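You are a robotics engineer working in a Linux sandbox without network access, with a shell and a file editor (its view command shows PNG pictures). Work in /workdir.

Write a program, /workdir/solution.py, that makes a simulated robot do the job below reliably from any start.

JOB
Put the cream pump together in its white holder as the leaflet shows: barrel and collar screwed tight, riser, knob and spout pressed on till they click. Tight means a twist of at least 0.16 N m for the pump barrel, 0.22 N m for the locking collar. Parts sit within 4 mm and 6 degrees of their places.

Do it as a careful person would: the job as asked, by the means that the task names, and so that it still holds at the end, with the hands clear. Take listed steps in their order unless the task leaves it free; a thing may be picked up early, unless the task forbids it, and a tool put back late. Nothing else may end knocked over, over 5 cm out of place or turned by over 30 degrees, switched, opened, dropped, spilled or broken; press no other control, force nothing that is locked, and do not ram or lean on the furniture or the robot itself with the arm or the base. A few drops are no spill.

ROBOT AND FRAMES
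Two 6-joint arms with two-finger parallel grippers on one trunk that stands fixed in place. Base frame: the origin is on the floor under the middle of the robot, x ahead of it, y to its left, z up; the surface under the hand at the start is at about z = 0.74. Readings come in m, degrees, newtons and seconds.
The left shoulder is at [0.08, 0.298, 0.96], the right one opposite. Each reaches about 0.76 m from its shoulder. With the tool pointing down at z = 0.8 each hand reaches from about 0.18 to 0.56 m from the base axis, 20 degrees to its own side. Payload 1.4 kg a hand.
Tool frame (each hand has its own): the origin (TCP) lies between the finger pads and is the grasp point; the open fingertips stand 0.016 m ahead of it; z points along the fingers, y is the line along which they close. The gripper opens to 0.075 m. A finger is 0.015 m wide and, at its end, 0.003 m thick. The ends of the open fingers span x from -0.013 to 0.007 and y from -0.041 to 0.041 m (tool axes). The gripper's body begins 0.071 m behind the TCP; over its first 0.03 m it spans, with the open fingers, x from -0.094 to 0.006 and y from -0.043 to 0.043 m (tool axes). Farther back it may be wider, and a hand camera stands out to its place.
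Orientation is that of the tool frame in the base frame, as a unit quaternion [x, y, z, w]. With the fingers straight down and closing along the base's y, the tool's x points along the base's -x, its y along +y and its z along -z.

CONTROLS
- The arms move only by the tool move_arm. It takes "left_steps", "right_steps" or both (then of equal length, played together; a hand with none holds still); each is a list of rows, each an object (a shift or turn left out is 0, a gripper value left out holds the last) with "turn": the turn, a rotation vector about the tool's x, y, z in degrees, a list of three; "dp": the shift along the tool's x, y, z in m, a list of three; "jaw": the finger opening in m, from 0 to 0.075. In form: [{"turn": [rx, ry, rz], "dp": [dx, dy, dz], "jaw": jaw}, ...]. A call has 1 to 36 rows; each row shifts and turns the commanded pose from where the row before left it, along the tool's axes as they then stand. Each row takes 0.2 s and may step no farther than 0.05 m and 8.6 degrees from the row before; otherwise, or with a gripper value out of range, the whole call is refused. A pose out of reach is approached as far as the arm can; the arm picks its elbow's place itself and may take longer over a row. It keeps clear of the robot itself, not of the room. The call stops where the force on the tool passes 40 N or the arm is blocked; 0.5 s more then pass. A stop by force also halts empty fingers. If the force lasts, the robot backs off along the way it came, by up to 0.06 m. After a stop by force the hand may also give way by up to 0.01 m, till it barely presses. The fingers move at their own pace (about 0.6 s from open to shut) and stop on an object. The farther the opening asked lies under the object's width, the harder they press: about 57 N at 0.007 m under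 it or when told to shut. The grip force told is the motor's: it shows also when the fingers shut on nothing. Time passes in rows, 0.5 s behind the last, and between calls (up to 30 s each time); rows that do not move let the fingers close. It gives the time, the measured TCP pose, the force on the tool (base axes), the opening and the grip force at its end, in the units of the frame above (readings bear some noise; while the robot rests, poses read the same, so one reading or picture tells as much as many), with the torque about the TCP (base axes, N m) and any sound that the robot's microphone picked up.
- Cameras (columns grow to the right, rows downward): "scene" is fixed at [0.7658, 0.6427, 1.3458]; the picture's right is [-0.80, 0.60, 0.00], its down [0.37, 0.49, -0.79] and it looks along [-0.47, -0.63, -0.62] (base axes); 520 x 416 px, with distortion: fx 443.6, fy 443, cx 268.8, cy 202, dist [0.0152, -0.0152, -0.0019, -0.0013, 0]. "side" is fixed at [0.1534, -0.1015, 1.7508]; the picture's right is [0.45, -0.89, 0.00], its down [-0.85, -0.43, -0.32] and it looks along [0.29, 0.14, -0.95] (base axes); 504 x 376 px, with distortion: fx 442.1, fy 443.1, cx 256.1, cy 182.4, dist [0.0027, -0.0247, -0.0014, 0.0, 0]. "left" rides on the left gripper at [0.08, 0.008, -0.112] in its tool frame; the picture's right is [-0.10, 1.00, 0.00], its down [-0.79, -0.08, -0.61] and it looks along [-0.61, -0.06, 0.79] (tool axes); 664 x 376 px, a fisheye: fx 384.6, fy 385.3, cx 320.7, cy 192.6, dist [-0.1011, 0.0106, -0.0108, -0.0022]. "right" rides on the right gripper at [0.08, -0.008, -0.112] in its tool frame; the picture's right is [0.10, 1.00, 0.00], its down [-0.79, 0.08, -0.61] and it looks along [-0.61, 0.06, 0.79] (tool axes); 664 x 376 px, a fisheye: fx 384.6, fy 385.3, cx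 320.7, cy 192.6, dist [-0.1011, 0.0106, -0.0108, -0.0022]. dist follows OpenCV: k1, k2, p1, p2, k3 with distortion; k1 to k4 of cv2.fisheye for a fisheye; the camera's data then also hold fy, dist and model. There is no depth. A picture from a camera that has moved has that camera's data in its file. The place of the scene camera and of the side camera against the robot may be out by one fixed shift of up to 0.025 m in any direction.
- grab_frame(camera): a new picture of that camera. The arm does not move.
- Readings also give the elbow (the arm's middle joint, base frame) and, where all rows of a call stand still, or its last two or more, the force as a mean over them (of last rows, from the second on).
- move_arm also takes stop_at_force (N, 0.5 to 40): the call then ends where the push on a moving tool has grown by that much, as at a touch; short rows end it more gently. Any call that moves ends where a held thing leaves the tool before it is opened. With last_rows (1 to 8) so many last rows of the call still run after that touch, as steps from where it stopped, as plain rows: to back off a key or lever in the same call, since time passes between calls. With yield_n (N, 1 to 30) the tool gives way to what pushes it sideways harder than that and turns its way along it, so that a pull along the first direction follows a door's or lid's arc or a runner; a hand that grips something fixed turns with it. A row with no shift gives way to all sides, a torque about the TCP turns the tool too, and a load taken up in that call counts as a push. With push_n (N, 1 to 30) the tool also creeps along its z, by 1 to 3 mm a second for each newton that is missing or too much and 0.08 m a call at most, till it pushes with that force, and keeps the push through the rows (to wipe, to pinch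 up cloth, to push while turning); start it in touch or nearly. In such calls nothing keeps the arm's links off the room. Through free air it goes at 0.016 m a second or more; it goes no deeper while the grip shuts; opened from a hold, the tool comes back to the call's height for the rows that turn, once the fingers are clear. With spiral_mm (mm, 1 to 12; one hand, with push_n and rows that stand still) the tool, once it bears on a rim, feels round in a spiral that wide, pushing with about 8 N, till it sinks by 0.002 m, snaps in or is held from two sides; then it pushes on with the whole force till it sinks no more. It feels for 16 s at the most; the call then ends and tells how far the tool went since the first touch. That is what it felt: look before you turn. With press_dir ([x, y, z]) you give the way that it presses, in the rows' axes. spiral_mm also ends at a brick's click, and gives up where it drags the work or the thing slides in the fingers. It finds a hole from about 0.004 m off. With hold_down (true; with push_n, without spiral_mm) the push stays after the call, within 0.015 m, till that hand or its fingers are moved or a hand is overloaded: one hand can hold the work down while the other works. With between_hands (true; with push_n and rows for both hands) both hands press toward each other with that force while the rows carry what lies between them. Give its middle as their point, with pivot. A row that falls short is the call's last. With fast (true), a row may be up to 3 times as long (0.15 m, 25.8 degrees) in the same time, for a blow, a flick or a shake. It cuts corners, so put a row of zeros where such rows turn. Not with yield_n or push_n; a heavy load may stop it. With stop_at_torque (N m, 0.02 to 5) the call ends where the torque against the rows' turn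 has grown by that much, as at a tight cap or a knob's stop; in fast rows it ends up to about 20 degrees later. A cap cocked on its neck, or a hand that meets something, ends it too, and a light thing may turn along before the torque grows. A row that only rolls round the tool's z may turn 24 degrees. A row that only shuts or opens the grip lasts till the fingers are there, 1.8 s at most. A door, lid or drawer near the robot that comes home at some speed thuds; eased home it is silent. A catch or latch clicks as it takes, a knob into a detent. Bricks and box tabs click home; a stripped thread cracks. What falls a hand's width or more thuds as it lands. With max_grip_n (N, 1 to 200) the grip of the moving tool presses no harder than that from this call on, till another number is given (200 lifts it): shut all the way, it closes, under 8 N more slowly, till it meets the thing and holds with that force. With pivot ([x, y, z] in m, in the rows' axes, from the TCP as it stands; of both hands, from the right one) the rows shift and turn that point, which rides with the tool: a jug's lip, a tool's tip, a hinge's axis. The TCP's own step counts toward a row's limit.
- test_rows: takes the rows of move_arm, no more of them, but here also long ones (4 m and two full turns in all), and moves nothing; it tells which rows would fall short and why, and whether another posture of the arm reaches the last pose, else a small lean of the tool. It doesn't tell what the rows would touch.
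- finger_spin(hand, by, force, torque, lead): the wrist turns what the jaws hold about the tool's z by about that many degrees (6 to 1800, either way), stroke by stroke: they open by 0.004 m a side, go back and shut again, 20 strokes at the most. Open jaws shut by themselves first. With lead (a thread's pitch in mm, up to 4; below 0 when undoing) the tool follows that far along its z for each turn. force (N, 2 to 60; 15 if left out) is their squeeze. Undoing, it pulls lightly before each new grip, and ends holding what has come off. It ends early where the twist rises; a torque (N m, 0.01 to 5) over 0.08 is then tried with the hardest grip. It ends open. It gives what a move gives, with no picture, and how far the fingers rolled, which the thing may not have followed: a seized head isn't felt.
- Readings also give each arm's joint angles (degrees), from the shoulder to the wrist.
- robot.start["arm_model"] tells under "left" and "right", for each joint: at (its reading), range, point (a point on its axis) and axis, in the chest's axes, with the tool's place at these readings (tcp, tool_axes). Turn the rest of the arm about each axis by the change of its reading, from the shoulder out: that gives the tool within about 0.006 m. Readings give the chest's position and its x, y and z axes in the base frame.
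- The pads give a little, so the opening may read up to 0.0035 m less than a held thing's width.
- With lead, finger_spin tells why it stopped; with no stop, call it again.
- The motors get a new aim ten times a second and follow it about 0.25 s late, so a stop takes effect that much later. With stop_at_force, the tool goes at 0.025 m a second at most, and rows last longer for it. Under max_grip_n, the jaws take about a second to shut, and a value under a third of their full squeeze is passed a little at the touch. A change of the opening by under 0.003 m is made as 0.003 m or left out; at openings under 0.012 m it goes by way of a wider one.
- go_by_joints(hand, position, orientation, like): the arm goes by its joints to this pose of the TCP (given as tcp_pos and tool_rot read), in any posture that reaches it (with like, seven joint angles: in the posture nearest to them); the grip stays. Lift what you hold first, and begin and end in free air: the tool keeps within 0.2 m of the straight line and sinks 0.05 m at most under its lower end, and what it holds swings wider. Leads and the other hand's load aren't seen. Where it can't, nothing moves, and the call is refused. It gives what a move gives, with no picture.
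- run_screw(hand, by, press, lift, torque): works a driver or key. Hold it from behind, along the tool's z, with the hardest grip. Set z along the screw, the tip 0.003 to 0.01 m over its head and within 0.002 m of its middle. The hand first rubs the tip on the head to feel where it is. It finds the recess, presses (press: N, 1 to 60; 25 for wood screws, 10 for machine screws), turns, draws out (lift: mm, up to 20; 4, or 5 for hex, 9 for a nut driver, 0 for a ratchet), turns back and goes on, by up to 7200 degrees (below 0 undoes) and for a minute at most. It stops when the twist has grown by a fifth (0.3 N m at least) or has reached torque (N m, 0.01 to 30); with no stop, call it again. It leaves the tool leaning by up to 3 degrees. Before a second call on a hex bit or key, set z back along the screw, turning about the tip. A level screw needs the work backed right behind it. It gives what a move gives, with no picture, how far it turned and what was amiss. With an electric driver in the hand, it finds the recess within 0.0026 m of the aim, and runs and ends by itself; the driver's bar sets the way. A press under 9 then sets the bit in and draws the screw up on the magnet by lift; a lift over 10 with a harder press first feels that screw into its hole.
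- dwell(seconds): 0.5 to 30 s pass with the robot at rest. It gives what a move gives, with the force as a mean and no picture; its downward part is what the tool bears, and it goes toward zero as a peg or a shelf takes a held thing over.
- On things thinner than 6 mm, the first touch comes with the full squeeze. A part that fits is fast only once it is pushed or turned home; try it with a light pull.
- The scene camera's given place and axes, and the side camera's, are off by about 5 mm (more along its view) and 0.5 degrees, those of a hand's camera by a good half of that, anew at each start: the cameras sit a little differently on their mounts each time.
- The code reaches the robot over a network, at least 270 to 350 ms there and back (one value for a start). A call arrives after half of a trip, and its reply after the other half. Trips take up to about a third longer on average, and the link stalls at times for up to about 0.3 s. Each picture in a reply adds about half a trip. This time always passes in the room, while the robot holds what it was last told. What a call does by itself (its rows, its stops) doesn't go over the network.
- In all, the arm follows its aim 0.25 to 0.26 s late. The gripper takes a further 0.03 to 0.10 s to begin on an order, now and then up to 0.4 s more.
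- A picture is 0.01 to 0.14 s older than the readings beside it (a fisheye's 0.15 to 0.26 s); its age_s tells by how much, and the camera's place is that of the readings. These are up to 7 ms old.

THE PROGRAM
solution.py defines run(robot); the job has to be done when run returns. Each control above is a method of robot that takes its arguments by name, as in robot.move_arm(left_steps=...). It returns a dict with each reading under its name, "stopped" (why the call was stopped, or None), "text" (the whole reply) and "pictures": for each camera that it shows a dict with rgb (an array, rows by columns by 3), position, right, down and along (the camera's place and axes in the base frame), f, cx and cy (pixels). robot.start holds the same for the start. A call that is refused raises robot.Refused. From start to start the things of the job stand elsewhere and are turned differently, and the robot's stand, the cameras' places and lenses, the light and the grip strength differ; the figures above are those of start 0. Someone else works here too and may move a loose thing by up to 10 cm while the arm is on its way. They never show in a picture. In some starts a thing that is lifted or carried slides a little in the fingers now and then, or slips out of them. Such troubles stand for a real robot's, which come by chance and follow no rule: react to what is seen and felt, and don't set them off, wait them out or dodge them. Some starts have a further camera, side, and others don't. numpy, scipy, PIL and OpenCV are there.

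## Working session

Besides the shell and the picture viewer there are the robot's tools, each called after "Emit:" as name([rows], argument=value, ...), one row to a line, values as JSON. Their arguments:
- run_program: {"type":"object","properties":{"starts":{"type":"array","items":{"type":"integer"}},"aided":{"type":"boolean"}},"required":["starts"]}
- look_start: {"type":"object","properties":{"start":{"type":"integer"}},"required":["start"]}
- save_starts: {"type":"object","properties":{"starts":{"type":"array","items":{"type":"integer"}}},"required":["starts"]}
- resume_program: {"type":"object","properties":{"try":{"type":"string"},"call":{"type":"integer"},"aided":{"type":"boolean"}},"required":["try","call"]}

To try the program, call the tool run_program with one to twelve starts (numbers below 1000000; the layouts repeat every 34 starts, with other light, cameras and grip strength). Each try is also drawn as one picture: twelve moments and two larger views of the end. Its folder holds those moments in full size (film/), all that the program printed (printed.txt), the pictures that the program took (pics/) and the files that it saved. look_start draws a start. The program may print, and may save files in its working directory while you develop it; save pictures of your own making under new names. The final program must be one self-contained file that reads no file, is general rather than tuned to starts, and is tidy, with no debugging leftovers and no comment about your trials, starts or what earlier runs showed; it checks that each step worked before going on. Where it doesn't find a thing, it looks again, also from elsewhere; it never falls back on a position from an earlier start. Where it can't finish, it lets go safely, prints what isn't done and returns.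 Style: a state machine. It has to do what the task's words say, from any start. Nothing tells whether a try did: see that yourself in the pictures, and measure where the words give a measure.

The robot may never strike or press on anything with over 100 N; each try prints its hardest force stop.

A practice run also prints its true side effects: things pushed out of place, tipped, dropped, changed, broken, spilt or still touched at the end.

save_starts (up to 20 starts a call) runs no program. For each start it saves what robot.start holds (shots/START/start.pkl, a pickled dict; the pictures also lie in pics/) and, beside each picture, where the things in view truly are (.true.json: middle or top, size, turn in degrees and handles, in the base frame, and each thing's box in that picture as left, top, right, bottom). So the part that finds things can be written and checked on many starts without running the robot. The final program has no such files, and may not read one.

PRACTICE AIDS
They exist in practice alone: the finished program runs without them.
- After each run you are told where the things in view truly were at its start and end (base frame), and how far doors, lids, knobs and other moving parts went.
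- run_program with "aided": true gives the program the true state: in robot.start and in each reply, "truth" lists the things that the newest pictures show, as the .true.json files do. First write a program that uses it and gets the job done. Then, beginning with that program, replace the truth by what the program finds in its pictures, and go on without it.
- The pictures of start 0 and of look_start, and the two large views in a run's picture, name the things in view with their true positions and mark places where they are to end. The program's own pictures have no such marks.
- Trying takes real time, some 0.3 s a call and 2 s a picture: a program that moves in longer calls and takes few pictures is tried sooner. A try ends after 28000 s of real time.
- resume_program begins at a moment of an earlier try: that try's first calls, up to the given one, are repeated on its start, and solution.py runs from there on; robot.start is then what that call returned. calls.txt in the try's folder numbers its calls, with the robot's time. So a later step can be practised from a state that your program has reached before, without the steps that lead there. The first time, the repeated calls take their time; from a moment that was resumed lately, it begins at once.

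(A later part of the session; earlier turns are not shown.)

```bash
cd /workdir && cat src/80_job.py src/70_cell.py
```

```text
# ---------------------------------------------------------------------------------------------
# The state machine. Each state is a method that returns the next one.
# ---------------------------------------------------------------------------------------------

class Job:
    PATIENCE = 8        # setbacks in one step
    LEGS = 12           # times that a part is set down on the way, in one step

    def __init__(self, robot):
        self.fitter, self.troubles = Fitter(robot), (Setback, robot.Refused, ValueError, cv2.error)
        self.world, self.things = self.fitter.world, self.fitter.things
        self.steps = list(STEPS)
        self.surveys = self.setbacks = self.legs = 0
        self.arm, self.thing, self.carry = self.fitter.arms["left"], None, None
        self.engaged = self.fastened = False

    @property
    def step(self):
        return self.steps[0]

    def run(self):
        state = self.start
        while state:
            try:
                state = state()
            except self.troubles as trouble:
                print(f"Setback: {trouble}.")
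                self.setbacks += 1
                self.arm.hand.mishaps += (self.arm.hand.posture(),)
                state = self.recover if self.setbacks <= self.PATIENCE else self.finish

    def start(self):
        self.fitter.calibrate()
        return self.survey

    def survey(self):
        """Finds all things, and looks once more from elsewhere if one is missing."""
        for _ in range(2):
            self.fitter.survey(variety=min(self.surveys, 1))
            self.surveys += 1
            if all(thing.known for thing in self.things.values()):
                break
        return self.plan

    def plan(self):
        """Chooses what to pick up next and where to bring it."""
        holder, part = self.things["holder"], self.things[self.step.part]
        for thing in (holder, self.things["left board"]):
            if not thing.known:
                raise Setback(f"the {thing.name} is not to be seen")
        if not part.known:      # it is not on the table, so it may be in the pump
            self.thing, self.fastened, part.known = part, self.step.means == "weight", True
            part.missed_at.clear()
            return self.check
        self.fitter.refresh()
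        self.thing, self.carry = choose_carry(self.world, self.step, self.fitter.seat_of(self.step))
        self.arm = self.fitter.arms[self.carry.hand.name]
        self.legs += not self.carry.to_seat
        return self.fetch if self.legs <= self.LEGS else self.finish

    def fetch(self):
        if not self.fitter.approach(self.arm, self.thing, self.carry.grasp):
            self.legs += 1
            return self.plan
        self.fitter.pick(self.arm, self.thing, self.carry.grasp)
        return self.hand_over if self.carry.relay else self.insert if self.carry.to_seat else self.shift

    def hand_over(self):
        self.fitter.bring(self.arm, self.carry.goal)
        self.arm, (self.carry, to_table) = self.arm.partner, self.carry.relay
        self.arm.origin = to_table.goal
        self.fitter.take_from_partner(self.arm, self.carry.grasp)
        return self.insert

    def shift(self):
        """Sets a part down elsewhere, to get it out of the way or to take it anew."""
        self.fitter.set_down(self.arm, self.carry.goal)
        return self.plan

    def insert(self):
        self.fitter.bring(self.arm, self.carry.goal @ shifted(z=(self.step.clear + 18) * MM))
        for attempt in range(3):
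            self.fitter.offer(self.arm, self.step, attempt)
            self.arm.clicked = False
            if self.fitter.lower(self.arm, self.step) or self.arm.clicked:
                return self.fasten
            self.fitter.withdraw(self.arm, self.step)
        raise Setback(f"the {self.step.part} does not go in")

    def fasten(self):
        self.engaged = True
        if self.step.means == "screw":
            self.fitter.screw(self.arm, self.step)
        elif self.step.means == "press":
            self.fitter.press(self.arm, self.step)
        self.fastened = True
        return self.check

    def check(self):
        """Lets go, and looks whether the part sits where it belongs."""
        step, thing, fastened = self.step, self.thing, self.fastened
        if self.arm.load:
            self.arm.release(self.things[step.base])
        in_sight = self.fitter.measure(self.arm, step)
        self.engaged = self.fastened = False
        felt = fastened and step.means != "weight"
        if fastened and self.fitter.seated(step) if in_sight else felt:
            return self.advance
        sideways, height, angle = self.fitter.misfit(step)
        if not in_sight:
            thing.lose()
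        elif felt or step.means != "weight" and sideways < 3.5 * MM and angle < 8 * DEG:
            return self.regrip
        thing.attach(None)
        raise Setback(f"the {step.part} is not on its seat")

    def regrip(self):
        """Takes a part that is in but not fast where it stands."""
        self.legs += 1
        if self.legs > self.LEGS:
            return self.finish
        hand, grasp = Planner(self.world, self.thing).in_place(self.step)
        self.arm, self.engaged = self.fitter.arms[hand.name], True
        if not self.fitter.approach(self.arm, self.thing, grasp):
            return self.regrip
        self.fitter.grip(self.arm, self.thing, grasp)
        self.arm.clicked = False
        return self.fasten

    def advance(self):
        print(f"The {self.step.part} is in place.")
        self.fitter.built.append(self.steps.pop(0))
        self.setbacks = self.legs = 0
        for hand in self.world.hands.values():
            hand.mishaps = ()
        return self.plan if self.steps else self.finish

    def recover(self):
        if self.engaged and self.thing.known:
            return self.check
        self.engaged = self.fastened = False
        self.free_hands()
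        return self.survey

    def free_hands(self):
        for arm in self.fitter.arms.values():
            if arm.load and self.engaged:
                arm.release(self.things[self.step.base])
            elif arm.load:
                self.fitter.set_down(arm, arm.origin)
            arm.back_off()

    def finish(self):
        """Leaves the hands empty and clear, and tells how far the job has got."""
        for _ in range(3):
            try:
                self.free_hands()
                self.fitter.park()
                break
            except self.troubles as trouble:
                print(f"Setback: {trouble}.")
        print("Not done: " + ", ".join(step.part for step in self.steps) if self.steps else "The pump is together.")


def run(robot):
    Job(robot).run()


# ---------------------------------------------------------------------------------------------
# Skills: looking, picking up and putting down.
# ---------------------------------------------------------------------------------------------

# Postures of the left arm from which its camera sees its half of the table.
SURVEY = np.array([[-40, 5, 110, 80, -10, -45], [-20, 40, 65, 65, 20, -90], [-5, 5, 120, 45, 40, -100],
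                   [25, 35, 80, 60, 35, -95], [5, 35, 65, 80, -20, 95], [-30, 35, 80, 65, -40, 95],
                   [-10, -15, 135, 50, -40, 90], [-40, -25, 150, 25, -35, 95]]) * DEG
NARROW = 0.014      # an opening at which the fingers hide little
GENTLE, FIRM = 5, 200       # newtons; a firm grip at the edge of the pads squeezes a ball out


class Handler:
    def __init__(self, robot):
        self.world = World(robot.start)
        self.things = self.world.things
        self.arms = {name: Arm(robot, self.world, hand) for name, hand in self.world.hands.items()}
        for name, arm in self.arms.items():
            arm.partner = self.arms[self.world.other(arm.hand).name]
            self.world.match_fingers(arm.hand, Picture(robot.start["pictures"][name], arm.hand.gap))
        self.chance = np.random.default_rng(0)

    def calibrate(self):
        for arm in self.arms.values():
            arm.jaws(NARROW)
            self.world.match_fingers(arm.hand, arm.picture())

    def park(self):
        """Parks both arms, and one that was just stopped last."""
        for arm in sorted(self.arms.values(), key=lambda arm: arm.halted):
            arm.park()

    def survey(self, variety):
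        """Looks over the whole table. `variety` moves the viewpoints off their usual places."""
        views = []
        try:
            self.park()
            for arm in self.arms.values():
                side = arm.hand.side
                for posture in SURVEY * (side, 1, 1, 1, side, side):
                    posture = posture + variety * self.chance.uniform(-1, 1, 6) * (10, 0, 0, 4, 8, 15) * DEG
                    if arm.go(np.clip(posture, LOWEST + 10 * DEG, HIGHEST - 10 * DEG), NARROW):
                        views.append(View(self.world, arm.hand, arm.picture()).keep())
                arm.park()
            if views:
                take_stock(self.world, views)
        finally:
            self.world.belief.dismiss(len(views))

    def look(self, arm, *things):
        return self.world.learn(View(self.world, arm.hand, arm.picture()), *things)

    def sees(self, arm, thing):
        """Looks for a thing where it is believed to be, and then farther round."""
        view = View(self.world, arm.hand, arm.picture())
        if thing.shape is BALL and not thing.held():
            self.world.learn(view)
            merit, place = spot_ball(self.world, [view], thing, thing.pose(), 12)
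            if merit > 0:
                thing.reset(view.camera, inverse(view.camera.pose()) @ place)
                thing.attach(None)
                thing.doubt(0.1, (1.2, 1.2, 0.7))
            return merit > 0
        self.world.reconsider(view, thing)
        fit, = self.world.learn(view, thing)
        if fit.share < GOOD_FIT:
            fit, = self.world.match([(view, thing)], 12 * thing.wobble())
        return fit.share > GOOD_FIT

    def watch(self, arm, points, but, preference, skip=0):
        """Brings an arm's camera to where it sees these points."""
        postures = viewpoints(self.world, arm.hand, points, preference, but)
        return any(arm.go(posture, OPEN) for posture in (postures[skip:] + postures[:skip])[:6])

    def seek(self, arm, thing):
        """Looks for a thing from where the hand is, and failing that from elsewhere."""
        points = thing.landmarks()
        return (self.sees(arm, thing)
                or self.watch(arm, points, [thing], crosswise(arm.eye(), points, 0.7)) and self.sees(arm, thing))

    def approach(self, arm, thing, grasp):
        """Brings the open hand over a thing. Tells whether the grasp still suits it, seen from there."""
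        def come_above():
            arm.travel(arm.above(thing.pose() @ grasp.tool, grasp.opening, 12 * MM), grasp.opening)
            return arm.hand.posture()

        arm.partner.park()
        above, believed = come_above(), thing.pose()
        thing.doubt((1, 1, 2), (2, 2, 0.5))
        if not self.seek(arm, thing):
            thing.lose()
            raise Setback(f"the {thing.name} is not where it was")
        if length(to_twist(inverse(believed) @ thing.pose())[:3]) > 90 * DEG:
            return False
        if self.world.ring_offset(thing) is None:
            posture = arm.posture_for(thing.pose() @ grasp.tool)
            if self.world.terrain().room(arm.hand, posture[None], grasp.opening) < -2.5 * MM:
                return False
        if abs(arm.hand.posture() - above).max() > 10 * DEG:
            come_above()
        return True

    def grip(self, arm, thing, grasp):
        in_ring = self.world.ring_offset(thing) is not None
        (self.delve if in_ring else self.close_in)(arm, thing, grasp)
        if not grasp.holds_at(arm.jaws(SHUT, max_grip_n=GENTLE if in_ring else FIRM)):
            arm.jaws(grasp.opening)
            thing.lose()
            raise Setback(f"missed the {thing.name}")
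        arm.origin = thing.pose()
        self.take_over(arm, thing, grasp)

    def close_in(self, arm, thing, grasp):
        """Brings the open fingers round a thing, by sight."""
        def tool(height=0.0):
            return shifted(z=height) @ thing.pose() @ grasp.tool

        for height in (0.012, 0):
            arm.settle(tool(height), 1.5 * MM, tries=2)
            if self.look(arm, thing)[0].absent and thing.shape is not BALL:
                thing.lose()
                raise Setback(f"the {thing.name} has gone")
        arm.settle(tool(), 1 * MM, tries=3)

    def delve(self, arm, ball, grasp):
        """The fingers fit into the ring only in its middle, and hardly wider open than the ball."""
        tool = shifted(*0.014 * EZ - self.world.ring_offset(ball)) @ ball.pose() @ grasp.tool
        arm.jaws(grasp.width + 1.4 * MM)
        arm.settle(tool)
        self.look(arm, ball)
        arm.settle(tool)
        for _ in range(10):
            if arm.push(-2 * MM * EZ, step=1.1 * MM) or arm.strain()[2] > 4.5 * MM:
                break

    @staticmethod
    def take_over(arm, thing, grasp):
        """The pads have drawn the part into their middle, and parallel to them."""
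        local = seen(arm.hand, thing)
        point = carry(local, grasp.point)
        across = unit(EY - local[:3, 2] * local[1, 2]) if grasp.round else local[:3, :3] @ grasp.tool[:3, 1]
        thing.reset(arm.hand, shifted(y=-point[1]) @ about(point, swing(across, EY)) @ local)
        thing.loosen(spread((1, 2, 1.5), (1, 0.3, 1)), arm.hand.pose() @ shifted(*point * (1, 0, 1)))
        arm.load, arm.grasp = thing, grasp

    def pick(self, arm, thing, grasp):
        self.grip(arm, thing, grasp)
        arm.glide(shifted(z=0.028) @ arm.hand.pose(), step=0.01)
        arm.trim()
        self.check_hold(arm)

    def check_hold(self, arm):
        """A held thing may slide between the pads."""
        arm.load.loosen(spread((0.3, 2, 0.3), (2, 0.1, 2)), arm.hand.pose())
        return self.sees(arm, arm.load)

    def bring(self, arm, place):
        """Carries the held thing to this pose in free air."""
        arm.travel(arm.posture_for(arm.tool_for(place)))
        self.check_hold(arm)

    def take_from_partner(self, arm, grasp):
        """Takes a thing out of the other hand. The hand that ends empty backs out along its fingers."""
        giver, thing = arm.partner, arm.partner.load

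        def tool(back=0.0):
            return thing.pose() @ grasp.tool @ shifted(z=-back)

        if not arm.go(arm.posture_for(tool(APART)), grasp.opening):
            raise Setback(f"no free way for the {arm.name} arm")
        empty, opening = arm, grasp.opening
        try:
            for back in (APART, 0.025, 0):
                arm.settle(tool(back), 1.5 * MM, tries=2)
                self.look(arm, thing)
            arm.settle(tool(), 1 * MM, tries=3)
            if not grasp.holds_at(arm.jaws(SHUT, max_grip_n=FIRM)):
                raise Setback(f"missed the {thing.name}")
            self.take_over(arm, thing, grasp)
            empty, opening, giver.load = giver, giver.grasp.opening, None
        finally:
            empty.jaws(opening)
            empty.glide(empty.hand.pose() @ shifted(z=-APART), step=0.015)
            empty.park()

    def set_down(self, arm, place):
        thing = arm.load
        self.bring(arm, shifted(z=0.025) @ place)
        arm.settle(arm.tool_for(shifted(z=0.008) @ place), 1.5 * MM, tries=3)
        for _ in range(12):
            if (arm.push(-2 * MM * EZ, step=1.1 * MM) or arm.strain()[2] > 3.5 * MM
                    or thing.centre()[2] < carry(place, thing.shape.centre)[2] - 1.5 * MM):
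                break
        arm.release(None)
        thing.doubt(2, 1.5)
        self.sees(arm, thing)
```

```bash
cd /workdir && cat dev/b9.py dev/snap.py; cat src/55_grasp.py; for s in 7 10 12 13; do echo == $s; tail -8 runs/054_start$s/notes.txt | cut -c1-200; done
```

```text
"b9.py RUN call : why no plan"
from snap import *
from PIL import Image
L=loadlog(sys.argv[1]); J=thaw(L,int(sys.argv[2]),'plan'); W=J.world; step=J.step; c=W.things[step.part]; P=Planner(W,c)
def show(tag,s,place):
    print(tag,'min %.1f n=%d'%(s.min(),np.isfinite(s).sum()))
    for h in range(2):
        f=s[h].ravel()
        for k in np.argsort(f)[:3]:
            g=P.grasps[k]
            if np.isfinite(f[k]): print('   ',h,g.point*1e3,'tilt %.0f'%tilt(place@g.tool),'%.1f'%f[k])
print(step.part,c.centre(),W.things['holder'].centre(),[t.name for t in W.loose() if t.known and t is not c and on_holder(W,t)])
show('start',P.start,c.pose()); seat=J.fitter.seat_of(step); show('seat',P.rate_seat(step,seat),seat)
Image.fromarray(np.hstack([topview(W,c.centre(),0.4),topview(W,seat[:3,3],0.4)])).save('../tmp/a.png')
from view import *
import io
Hand.mishaps=()
def thaw(L,call,state=None,robot=None):
    e=[e for e in L if e[0]=='snap' and e[1]==call and state in (None,e[2])][-1]
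    class U(pickle.Unpickler):
        def persistent_load(s,k): return robot if k=='ROBOT' else Exception if k=='REFUSED' else eval(k)
        def find_class(s,m,n): return globals()[n] if n in globals() and not m.startswith(('numpy','builtins')) else super().find_class(m,n)
    return U(io.BytesIO(e[3])).load()
def tilt(t): return angle_between(t[:3,2],-EZ)/DEG
def topview(W,centre,size=0.3,n=430):
    ter=W.terrain(); g=np.moveaxis(np.mgrid[size/2:-size/2:n*1j,size/2:-size/2:n*1j],0,-1)+centre[:2]
    h=ter.floors(g)[...,0]; return cv2.applyColorMap(np.uint8(np.clip(np.sqrt(np.maximum(h-TABLE,0)/0.2),0,1)*255),cv2.COLORMAP_TURBO)[...,::-1].copy()
def at_call(W,L,n):
    r=[e for e in L if e[0]=='call' and e[1]<=n and e[2]=='move_arm'][-1][4]
    for name,h in W.hands.items(): h.arrive(pose(Rotation.from_quat(r[name+'_tool_rot']).as_matrix(),r[name+'_tcp_pos']),r[name+'_finger_gap'])
# ---------------------------------------------------------------------------------------------
# Choosing grasps and viewpoints.
# ---------------------------------------------------------------------------------------------

@dataclass(frozen=True)
class Grip:
    """A place to hold a part by (millimetres): across one of its axes, or else anywhere round its z."""
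    point: tuple
    width: float
    cost: float = 0
    across: np.ndarray = None


GRIPS = {
    BODY: (Grip((RISER_X, 0, 33), 31.8, 0.3), Grip((8, 0, 16), 36, 0, EY),
           Grip((3, -14, 10), 20.2, 3, EZ), Grip((3, 14, 10), 20.2, 3, EZ)),
    BALL: (Grip((0, 0, 7), 14),),
    BARREL: (Grip((0, 0, 70), 41.2), Grip((0, 0, 50), 41.2, 0.1), Grip((0, 0, 25), 41.2, 1.5)),
    RISER: (Grip((0, 0, 94), 22), Grip((0, 0, 65), 22, 0.1), Grip((0, 0, 35), 22, 1.5)),
    SPRING: (Grip((0, 0, 45), 24), Grip((0, 0, 32), 24, 0.3), Grip((0, 0, 14), 24, 1.5)),
    PLUNGER: (Grip((0, 0, 53), 13.9), Grip((0, 0, 40), 13.9, 0.3), Grip((0, 0, 7), 25.6, 1.5)),
    COVER: (Grip((3, 0, 8), 56.2, 0, EY), Grip((-25, 0, 8), 56.2, 0.5, EY), Grip((30, 0, 8), 56.2, 0.5, EY),
            Grip((-52, 0, 11), 15, 4, EX)),
    COLLAR: (Grip((0, 0, 14), 49.5),),
    KNOB: (Grip((0, 0, 18), 35.3),),
    SPOUT: (Grip((0, 0, 17), 24.4), Grip((0, 0, 8), 24.4, 2),
            Grip((0, -34, 22), 10.3, 2, EX), Grip((0, -34, 22), 10.3, 2, EZ)),
}
SYMMETRIC = BALL, BARREL, RISER, SPRING, PLUNGER, COLLAR, KNOB
FINGERTIP = 16 * MM
TURNS = 24          # so many grasps in a row differ only by a turn about a round part's z


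@dataclass
class Grasp:
    tool: np.ndarray        # in the part's axes
    point: np.ndarray
    width: float
    cost: float
    round: bool

    @property
    def opening(self):
        return min(self.width + 0.012, OPEN)

    @property
    def pads(self):
        return carry(self.tool, [(0, side * self.width / 2, 0.01) for side in FINGERS])

    def holds_at(self, gap):
        return -0.0045 < gap - self.width < 0.002


@lru_cache
def grasps_of(shape):
    grasps, down = [], turned(EY, np.pi)
    depths = {11: 0, 7.5: 0.2, 4.5: 0.6} if shape is not BALL else {4.5: 0, 2.5: 0.5}
    for grip, depth, pitch in itertools.product(GRIPS[shape], depths, range(-170, 181, 10)):
        point = np.array(grip.point) * MM
        lean = down @ turned(EY, pitch * DEG) @ shifted(z=depth * MM - FINGERTIP)
        is_round = grip.across is None
        frame = shifted(*point) @ swing(EY, EY if is_round else grip.across)
        grasps += [Grasp(frame @ turned(EZ, azimuth * DEG) @ lean, point, grip.width * MM,
                         grip.cost + depths[depth], is_round)
                   for azimuth in range(0, 360, 360 // TURNS if is_round else 180)]
    for grasp in grasps:        # the fingers must not shut on another feature first
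        fingers = gripper(grasp.tool, grasp.width + 2 * MM)[2:]
        if shape.distance(skin_of(fingers)).min() < -1.5 * MM:
            grasp.cost = np.inf
    return grasps


def rate_grasps(hand, grasps, place, terrain, lift):
    """The cost of each grasp on a part at this pose, where the hand comes and goes from above."""
    tools = place @ np.array([grasp.tool for grasp in grasps])
    postures = hand.kinematics.solve(tools)
    leeway = np.minimum(hand.leeway(postures), hand.leeway(hand.kinematics.solve(shifted(z=lift) @ tools)))
    tilt, slope = np.arccos(np.clip(-tools[:, 2, 2], -1, 1)), abs(tools[:, 2, 1])
    fine = (leeway > 3 * DEG) & (tilt < 85 * DEG) & (slope < 0.55)
    room, openings = np.full(len(grasps), -1.0), np.array([grasp.opening for grasp in grasps])
    for opening in np.unique(openings[fine]):
        group = fine & (openings == opening)
        room[group] = terrain.room(hand, postures[group], opening)
    shaky = 3 * np.exp((30 - postures[:, 2] / DEG) / 10)       # a stretched arm is hard to steer
    tried = sum(4 * np.exp(-(length(postures - mishap) / (20 * DEG)) ** 2) for mishap in hand.mishaps)
    cost = ((tilt / (55 * DEG)) ** 2 + 8 * slope ** 2 + 2 * np.exp(-leeway / (10 * DEG)) + shaky + tried
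            + 1.5 * np.exp(-np.maximum(room, -3 * MM) / (2 * MM)) + [grasp.cost / 2 for grasp in grasps])
    return np.where(room > -1.5 * MM, cost, np.inf)


def hands_clear(one, other):
    """Whether two hands can have these grasps on one part, each with the other one open."""
    for gap, other_gap in (one.width, other.opening), (one.opening, other.width):
        points = skin_of(gripper(one.tool, gap))
        if any(shape.distance(carry(inverse(place), points)).min() < 6 * MM
               for shape, place in reversed(gripper(other.tool, other_gap))):
            return False
    return True


@lru_cache
def camera_rosette():
    """Directions to look along, each with the ways that the camera may be turned on it."""
    sights = np.array([turned(EZ, azimuth * DEG) @ turned(EY, elevation * DEG) @ pose(np.c_[-EY, -EZ, EX])
                       for azimuth in range(0, 360, 15) for elevation in (12, 22, 35, 50, 65, 85)])
    turns = np.array([turned(EZ, spin * DEG) @ turned(EY, aside * DEG) @ turned(EX, -above * DEG)
                      for spin in range(-180, 180, 30) for aside, above in ((0, 3), (0, 14), (-25, 12), (25, 12))])
    return (sights[:, None] @ turns).reshape(-1, 4, 4), sights[:, :3, 2].repeat(len(turns), 0)


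def hidden_by(pieces, eye, points):
    rays = points.reshape(-1, 3) - eye
    depths = [shape.thickness(carry(inverse(place), eye), rays @ place[:3, :3], 0, 1) for shape, place in pieces]
    return (sum(depths, np.zeros(len(rays))) > 0).reshape(points.shape[:-1])


def crosswise(eye, points, slope=0.45):
    """A preference for looking down at these points across another eye's line of sight."""
    theirs = unit((points.mean(0) - eye) * (1, 1, 0))
    return lambda views: 1.5 * ((views @ theirs) / length(views[:, :2])) ** 2 + 4 * (views[:, 2] + slope) ** 2


def viewpoints(world, hand, points, preference, but=(), gap=OPEN):
    """Postures from which a hand's camera sees these points, the best first. `preference` gives
    the cost of looking along each of several directions."""
    centre, reaches = points.mean(0), (0.16, 0.19, 0.23, 0.3)
    cameras, views = (np.concatenate([array] * len(reaches)) for array in camera_rosette())
    distances = np.repeat(reaches, len(views) // len(reaches))
    cameras[:, :3, 3] = centre - views * distances[:, None]
    postures = hand.kinematics.solve(cameras @ inverse(hand.camera.local))
    leeway = hand.leeway(postures)
    cameras, views, distances, postures, leeway = (array[leeway > 4 * DEG] for array in
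                                                   (cameras, views, distances, postures, leeway))
    local = (points - cameras[:, None, :3, 3]) @ cameras[:, :3, :3]
    own = [(shape, inverse(hand.camera.pose()) @ place) for shape, place in hand.pieces(gap=gap)[1:4]]
    hidden = ~hand.lens.shows(hand.lens.project(local), 20) | hidden_by(own, np.zeros(3), local)
    cost = (preference(views) + distances / 0.1 + np.exp(-leeway / (8 * DEG))
            + 0.15 * abs(postures - hand.posture()).max(1)
            + 6 * np.exp(-hand.spacing(postures, world.other(hand)) / 0.02))
    order, chosen = np.argsort(cost + 4 * hidden.mean(1)), {}
    other, terrain = world.other(hand).pieces(), world.terrain()
    other_arm, screens = Terrain(other), other + world.pieces(but)
    for group in np.array_split(order, 1 + len(order) // 1000):
        if len(chosen) < 60:
            group = group[other_arm.room(hand, postures[group], gap) > 18 * MM]
            for index in group[terrain.room(hand, postures[group], gap) > 8 * MM]:
                eye = cameras[index, :3, 3]
                if tuple(eye) not in chosen and len(chosen) < 60:
                    unseen = hidden[index] | hidden_by(screens, eye, points)
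                    chosen[tuple(eye)] = cost[index] + 4 * unseen.mean(), index
    return [postures[index] for _, index in sorted(chosen.values())]


== 7
798      cover [ 491. -102.  850.] t0 y-90
798      collar [ 575. -101.  750.] t0 y150
798      knob [ 526. -277.  759.] t0 y154
798      spout [ 521. -419.  779.] t1 y-102
798 == plan collar t=1768 cpu=246 mem=321
798 PRINT Setback: no way to bring the collar.
798 == finish collar t=1768 cpu=247 mem=321
798 PRINT Not done: collar, knob, spout
== 10
467      cover [ 606. -344.  747.] t1 y-178
467      collar [ 248. -403.  750.] t0 y-0
467      knob [ 234. -318.  756.] t27 y-1
467      spout [ 394. -312.  779.] t1 y-87
467 == plan riser t=1033 cpu=167 mem=307
467 PRINT Setback: no way to bring the riser.
467 == finish riser t=1033 cpu=171 mem=307
467 PRINT Not done: riser, spring, plunger, cover, collar, knob, spout
== 12
1087      cover [494.  -1. 850.] t0 y-90
1087      collar [494.  28. 866.] t0 y-90
1087      knob [516. -92. 754.] t176 y102
1087      spout [ 492. -332.  779.] t1 y-91
1087 == plan knob t=2053 cpu=216 mem=322
1087 PRINT Setback: no way to bring the knob.
1087 == finish knob t=2053 cpu=216 mem=322
1087 PRINT Not done: knob, spout
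== 13
1143      cover [541. -50. 850.] t0 y-90
1143      collar [541. -20. 867.] t0 y-90
1143      knob [ 662. -326.  752.] t180 y-92
1143      spout [ 551. -377.  779.] t3 y-90
1143 == plan knob t=2357 cpu=274 mem=339
1143 PRINT Setback: no way to bring the knob.
1143 == finish knob t=2357 cpu=274 mem=339
1143 PRINT Not done: knob, spout
```

```bash
cd /workdir/dev && for a in "7 722" "12 1011" "13 1068" "10 394"; do set -- $a; echo == $1; grep -n "== plan" ../runs/054_start$1/notes.txt | tail -9 | head -3| cut -c1-100; done; for a in "7 798" "12 1087" "13 1143" "10 467"; do set -- $a; python b9.py 054_start$1 $2; cp ../tmp/a.png ../tmp/a$1.png; done; cat ../src/15_models.py ../src/65_steps.py
```

```text
== 7
204:471 == plan spring t=1002 cpu=153 mem=297
232:524 == plan spring t=1140 cpu=172 mem=309
243:547 == plan spring t=1203 cpu=191 mem=319
== 12
212:485 == plan spring t=924 cpu=129 mem=305
252:558 == plan plunger t=1045 cpu=142 mem=322
280:608 == plan cover t=1115 cpu=149 mem=322
== 13
290:657 == plan spring t=1423 cpu=204 mem=339
301:682 == plan spring t=1484 cpu=221 mem=339
330:727 == plan plunger t=1561 cpu=228 mem=339
== 10
18:44 == plan body t=109 cpu=53 mem=267
42:75 == plan first ball t=185 cpu=66 mem=272
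64:99 == plan second ball t=227 cpu=71 mem=273
collar [ 0.575 -0.101  0.75 ] [ 0.491 -0.102  0.749] []
start min inf n=0
seat min 2.3 n=260
    0 [ 0.  0. 14.] tilt 50 3.1
    0 [ 0.  0. 14.] tilt 50 3.1
    0 [ 0.  0. 14.] tilt 50 3.1
    1 [ 0.  0. 14.] tilt 40 2.3
    1 [ 0.  0. 14.] tilt 40 2.4
    1 [ 0.  0. 14.] tilt 40 2.4
knob [ 0.516 -0.092  0.754] [ 0.494 -0.001  0.749] []
start min inf n=0
seat min 0.8 n=335
    0 [ 0.  0. 18.] tilt 40 0.8
    0 [ 0.  0. 18.] tilt 40 0.8
    0 [ 0.  0. 18.] tilt 40 0.8
    1 [ 0.  0. 18.] tilt 40 1.1
    1 [ 0.  0. 18.] tilt 50 1.1
    1 [ 0.  0. 18.] tilt 40 1.2
knob [ 0.662 -0.326  0.752] [ 0.542 -0.049  0.749] []
start min inf n=0
seat min 0.9 n=284
    0 [ 0.  0. 18.] tilt 50 1.1
    0 [ 0.  0. 18.] tilt 50 1.2
    0 [ 0.  0. 18.] tilt 50 1.2
    1 [ 0.  0. 18.] tilt 40 0.9
    1 [ 0.  0. 18.] tilt 40 0.9
    1 [ 0.  0. 18.] tilt 40 1.0
riser [0.176 0.305 0.747] [0.391 0.003 0.749] []
start min inf n=0
seat min 0.5 n=1703
    0 [ 0.  0. 94.] tilt 20 0.5
    0 [ 0.  0. 94.] tilt 20 0.5
    0 [ 0.  0. 94.] tilt 20 0.5
    1 [ 0.  0. 94.] tilt 20 0.5
    1 [ 0.  0. 94.] tilt 20 0.5
    1 [ 0.  0. 94.] tilt 20 0.5
# The parts stand on z = 0. Holder, body and cover have x toward the riser's end.
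BARREL_X, RISER_X = -29.0, 35.0

HOLDER = Shape("plain", [box(-72, 72, -42.6, 42.6, -7, 0), box(-66.8, 8.8, -38.3, 38.3, 0, 10),
                         box(8.8, 66.8, -30.2, 30.2, 0, 10)],
               [box(-55.6, -2.4, -26.7, 26.7, 0, 10), box(-2.4, 55.6, -18.7, 18.7, 0, 10)], step=3)
POCKET = Shape("dark", [box(-58, 0, -29, 29, 9, 10), box(0, 58, -21, 21, 9, 10)], step=6)      # its mouth
BODY = Shape("dark", [box(-55, -3.2, -25.9, 25.9, 0, 20.2), box(-3.2, 55, -18, 18, 0, 20.2),
                      post(32.6, 20.2, 30.4, BARREL_X), post(31.8, 20.2, 41.5, RISER_X)],
             [post(16.3, 16, 30.4, BARREL_X), post(22.7, 22, 41.5, RISER_X)])
BALL = Shape("chrome", [Sphere(14, 7)], step=1.2)
BARREL = Shape("plain", [post(41.2, 0, 85.4), post(34.1, 85.4, 101)],
               [post(34, 0, 12), post(29.5, 12, 101)])
RISER = Shape("plain", [post(22, 0, 108.6), post(15.9, 108.6, 121.2)], [post(9.3, 0, 121.2)])
SPRING = Shape("coil", [post(24, 0, 55)])
PLUNGER = Shape("plain", [post(25.6, 0, 13.6), post(13.9, 13.6, 64.8), post(8, 64.8, 75)],
                marks=[post(25.6, 4.7, 8.8)])
COVER = Shape("plain", [box(-59.3, 60.7, -28.1, 28.1, 9.5, 12.9), box(-59.3, 60.7, -28.1, -25.3, 0, 9.5),
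                        box(-59.3, 60.7, 25.3, 28.1, 0, 9.5)],
              [post(diameter, *span, x) for diameter, x in ((34.9, BARREL_X), (23.9, RISER_X))
               for span in ((9.5, 12.9), (0, 9.5))])
COLLAR = Shape("dark", [post(49.5, 0, 20.4)], [post(35, 0, 16.5), post(15.4, 16.5, 20.4)])
KNOB = Shape("red", [post(28.6, 0, 14.2), post(35.3, 14.2, 22.3)])
SPOUT = Shape("dark", [post(24.4, 0, 27.4), Cylinder(10.3, (0, 0, 22), (0, -52.6, 22)),
                       Cylinder(10.3, (0, -50.6, 22), (0, -56, 15.4)), post(10.3, 7.6, 17.4, 0, -56)])

PLATE = box(-120, 120, -100, 100, -8, 0)
BOARD = Shape("blue", [PLATE], step=6)
RING = (-10, 57)        # a rest on the left board that a ball can lie in
LEFT_RESTS = Shape("plain", [post(14, 0, 16, 65, 57), post(36.5, 0, 9.5, *RING),
                             post(14, 0, 8, -85, 57), post(14, 0, 8, -85, 17)],
                   [post(27, 0, 9.5, *RING)])
RIGHT_RESTS = Shape("plain", [post(31, 0, 20, 0, 50), post(22, 0, 16, 75, 75),
                              box(65, 85, 35, 41, 0, 31)])
SCREWS = Shape("plain", [post(8, -1, 0.5, 66, y) for y in (-36.6, 36.6)])
LEAFLET = Shape("plain", [Hull(rectangle(-210, 210, -96, 96, 0), rectangle(-210, 210, -2, 2, 265))],
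                step=12)
CHEST = Shape("dark", [box(0, 166, -440, 440, 800, 860)], step=12)
NECK = Shape("dark", [post(100, 860, 1300)], step=12)
NEIGHBOUR = Shape("plain", [box(200, 900, -150, 150, 740, 850)], step=50)       # the work of others


def finger(side, opening=0.0):
    """The solids of one finger in the tool's axes."""
    levels = [(-6.1, 5.9, 0, 2.75, 16), (-28.7, 5.5, 0.7, 7.6, -9.8), (-39.1, 5.3, 1.6, 12.3, -21),
              (-57.4, 6, 3.2, 17.1, -34), (-95, 6.7, 3.2, 22.2, -48.5), (-95, 7.4, 4, 24.9, -62)]
    faces = [rectangle(x0, x1, side * (y0 + opening / 2), side * (y1 + opening / 2), z)
             for x0, x1, y0, y1, z in levels]
    return [Hull(a, b) for a, b in zip(faces, faces[1:])]


FINGERS = {side: Shape("dark", finger(side), step=3) for side in (-1, 1)}
FINGERTIPS = {side: finger(side)[0].skin(3.5 * MM) for side in (-1, 1)}
PALM = Shape("dark", [box(-96, 8, -56, 56, -88, -60), post(62, -200, -88, -44)], step=6)
CAMERA = Shape("dark", [box(-14, 70, -10, 10, -126, -112), box(64, 98, -20, 20, -132, -98)], step=4)
LINKS = {1: Shape("plain", [post(90, 70, 290)], step=15),
         2: Shape("plain", [Cylinder(90, (-30, 0, 0), (-60, 0, 245))], step=12),
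         3: Shape("dark", [box(-92, 34, -36, 36, -34, 106)], step=8)}
@dataclass(frozen=True)
class Step:
    """One step of the leaflet. Heights are in millimetres above the part's seat."""
    part: str
    base: str           # the thing that it goes on or in
    seat: tuple         # in the axes of the base
    clear: float        # from this height up it is clear of the rest
    low: float          # the hand lowers it to this height
    means: str          # what takes it from there to its seat: "weight", "screw" or "press"
    play: tuple = (0.15, 0.2, 0.7)      # on its seat: degrees, millimetres sideways and in height
    gleam: tuple = ()   # of a part that ends deep within the pump: its shiny top's radius and height

    @property
    def local(self):
        return shifted(*np.multiply(self.seat, MM))


STEPS = (
    Step("body", "holder", (0, 0, 1), 9, 0, "weight", (0.5, 0.6, 0.4)),
    Step("first ball", "body", (BARREL_X, 0, 14), 16.4, 17, "weight", gleam=(1, 12)),
    Step("second ball", "body", (RISER_X, 0, 8), 33.5, 34, "weight", gleam=(1, 12)),
    Step("barrel", "body", (BARREL_X, 0, 20.2), 10.2, 10, "screw"),
    Step("riser", "body", (RISER_X, 0, 26.4), 15.1, 2, "press"),
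    Step("spring", "barrel", (0, 0, 10), 91, 62, "weight", gleam=(11, 54)),
    Step("plunger", "barrel", (0, 0, 64.8), 36.2, 0, "weight", (2, 1, 2)),
    Step("cover", "body", (0, 0, 95), 55, 0, "weight", (5.5, 1, 3)),
    Step("collar", "barrel", (0, 0, 87.6), 52.5, 9, "screw"),
    Step("knob", "plunger", (0, 0, 65.5), 9.5, 2, "press"),
    Step("spout", "riser", (0, 0, 108.6), 12.6, 2, "press"),
)
```

```bash
cd /workdir && grep -n -E "PRINT|== (plan|recover|survey)|DROP|riser \[" runs/054_start10/notes.txt | sed -n 12,70p | cut -c1-150; cat runs/054_start10/printed.txt | tail -30 | cut -c1-200; cat dev/x25.py
```

```text
97:144 == recover barrel t=294 cpu=78 mem=278
98:144 == survey barrel t=294 cpu=78 mem=278
107:182      riser [ 389. -237.  812.] t0 y-0
114:182 == plan barrel t=399 cpu=95 mem=297
139:340 PRINT The barrel is in place.
140:340 == plan riser t=676 cpu=103 mem=297
141:340   plan riser [ 389. -237.  812.] t0 y-156 | right cost 1.1 at [ 0.  0. 94.] tilt 20>20 seat
143:343     look r riser 0.61/59 riser [ 389. -236.  811.] t1 y-156
144:345     look r riser 0.69/76 riser [ 389. -236.  811.] t0 y-156
145:347     look r riser 0.69/82 riser [ 389. -236.  811.] t0 y-156
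149:353 DROP riser [399. -65. 870.] t0 y-151
150:355 PRINT Setback: the riser slipped out of the fingers.
151:355 == recover riser t=706 cpu=109 mem=297
152:355 == survey riser t=706 cpu=109 mem=297
161:394      riser [176. 325. 752.] t94 y89
168:394 == plan riser t=811 cpu=125 mem=297
169:394 PRINT Setback: no way to bring the riser.
170:394 == recover riser t=811 cpu=128 mem=307
171:394 == survey riser t=811 cpu=128 mem=307
180:430      riser [ 174. -356.  751.] t90 y92
187:430 == plan riser t=920 cpu=145 mem=307
188:430 PRINT Setback: no way to bring the riser.
189:430 == recover riser t=920 cpu=149 mem=307
190:430 == survey riser t=920 cpu=149 mem=307
199:467      riser [176. 305. 747.] t91 y89
206:467 == plan riser t=1033 cpu=167 mem=307
207:467 PRINT Setback: no way to bring the riser.
209:467 PRINT Not done: riser, spring, plunger, cover, collar, knob, spout
75 The body is in place.
99 The first ball is in place.
130 The second ball is in place.
144 Setback: the barrel slipped out of the fingers.
340 The barrel is in place.
355 Setback: the riser slipped out of the fingers.
394 Setback: no way to bring the riser.
430 Setback: no way to bring the riser.
467 Setback: no way to bring the riser.
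467 Not done: riser, spring, plunger, cover, collar, knob, spout
# experiment: let some parts fall on their way
DROP={}
_bring=Handler.bring
def bring_drop(self,arm,place):
    if not DROP:
        rng=DROP['rng']=np.random.default_rng(int(abs(self.things['holder'].centre()[0])*1e6))
        DROP['parts']={'spout',*rng.choice(['knob','collar','cover','body'],2,replace=False),*rng.choice(['first ball','second ball','barrel','riser','spring','plunger'],2,replace=False)}
    name=arm.load.name
    if name in DROP['parts']:
        DROP['parts'].remove(name); route=arm.route(arm.posture_for(arm.tool_for(place)))
        if route:
            way=route[1]; k=DROP['rng'].integers(1,min(len(way),7)+1); arm.follow(way[:k])
            note('DROP',where(arm.load)); arm.jaws(arm.hand.gap+0.009); arm.jaws(SHUT)
    return _bring(self,arm,place)
Handler.bring=bring_drop
```

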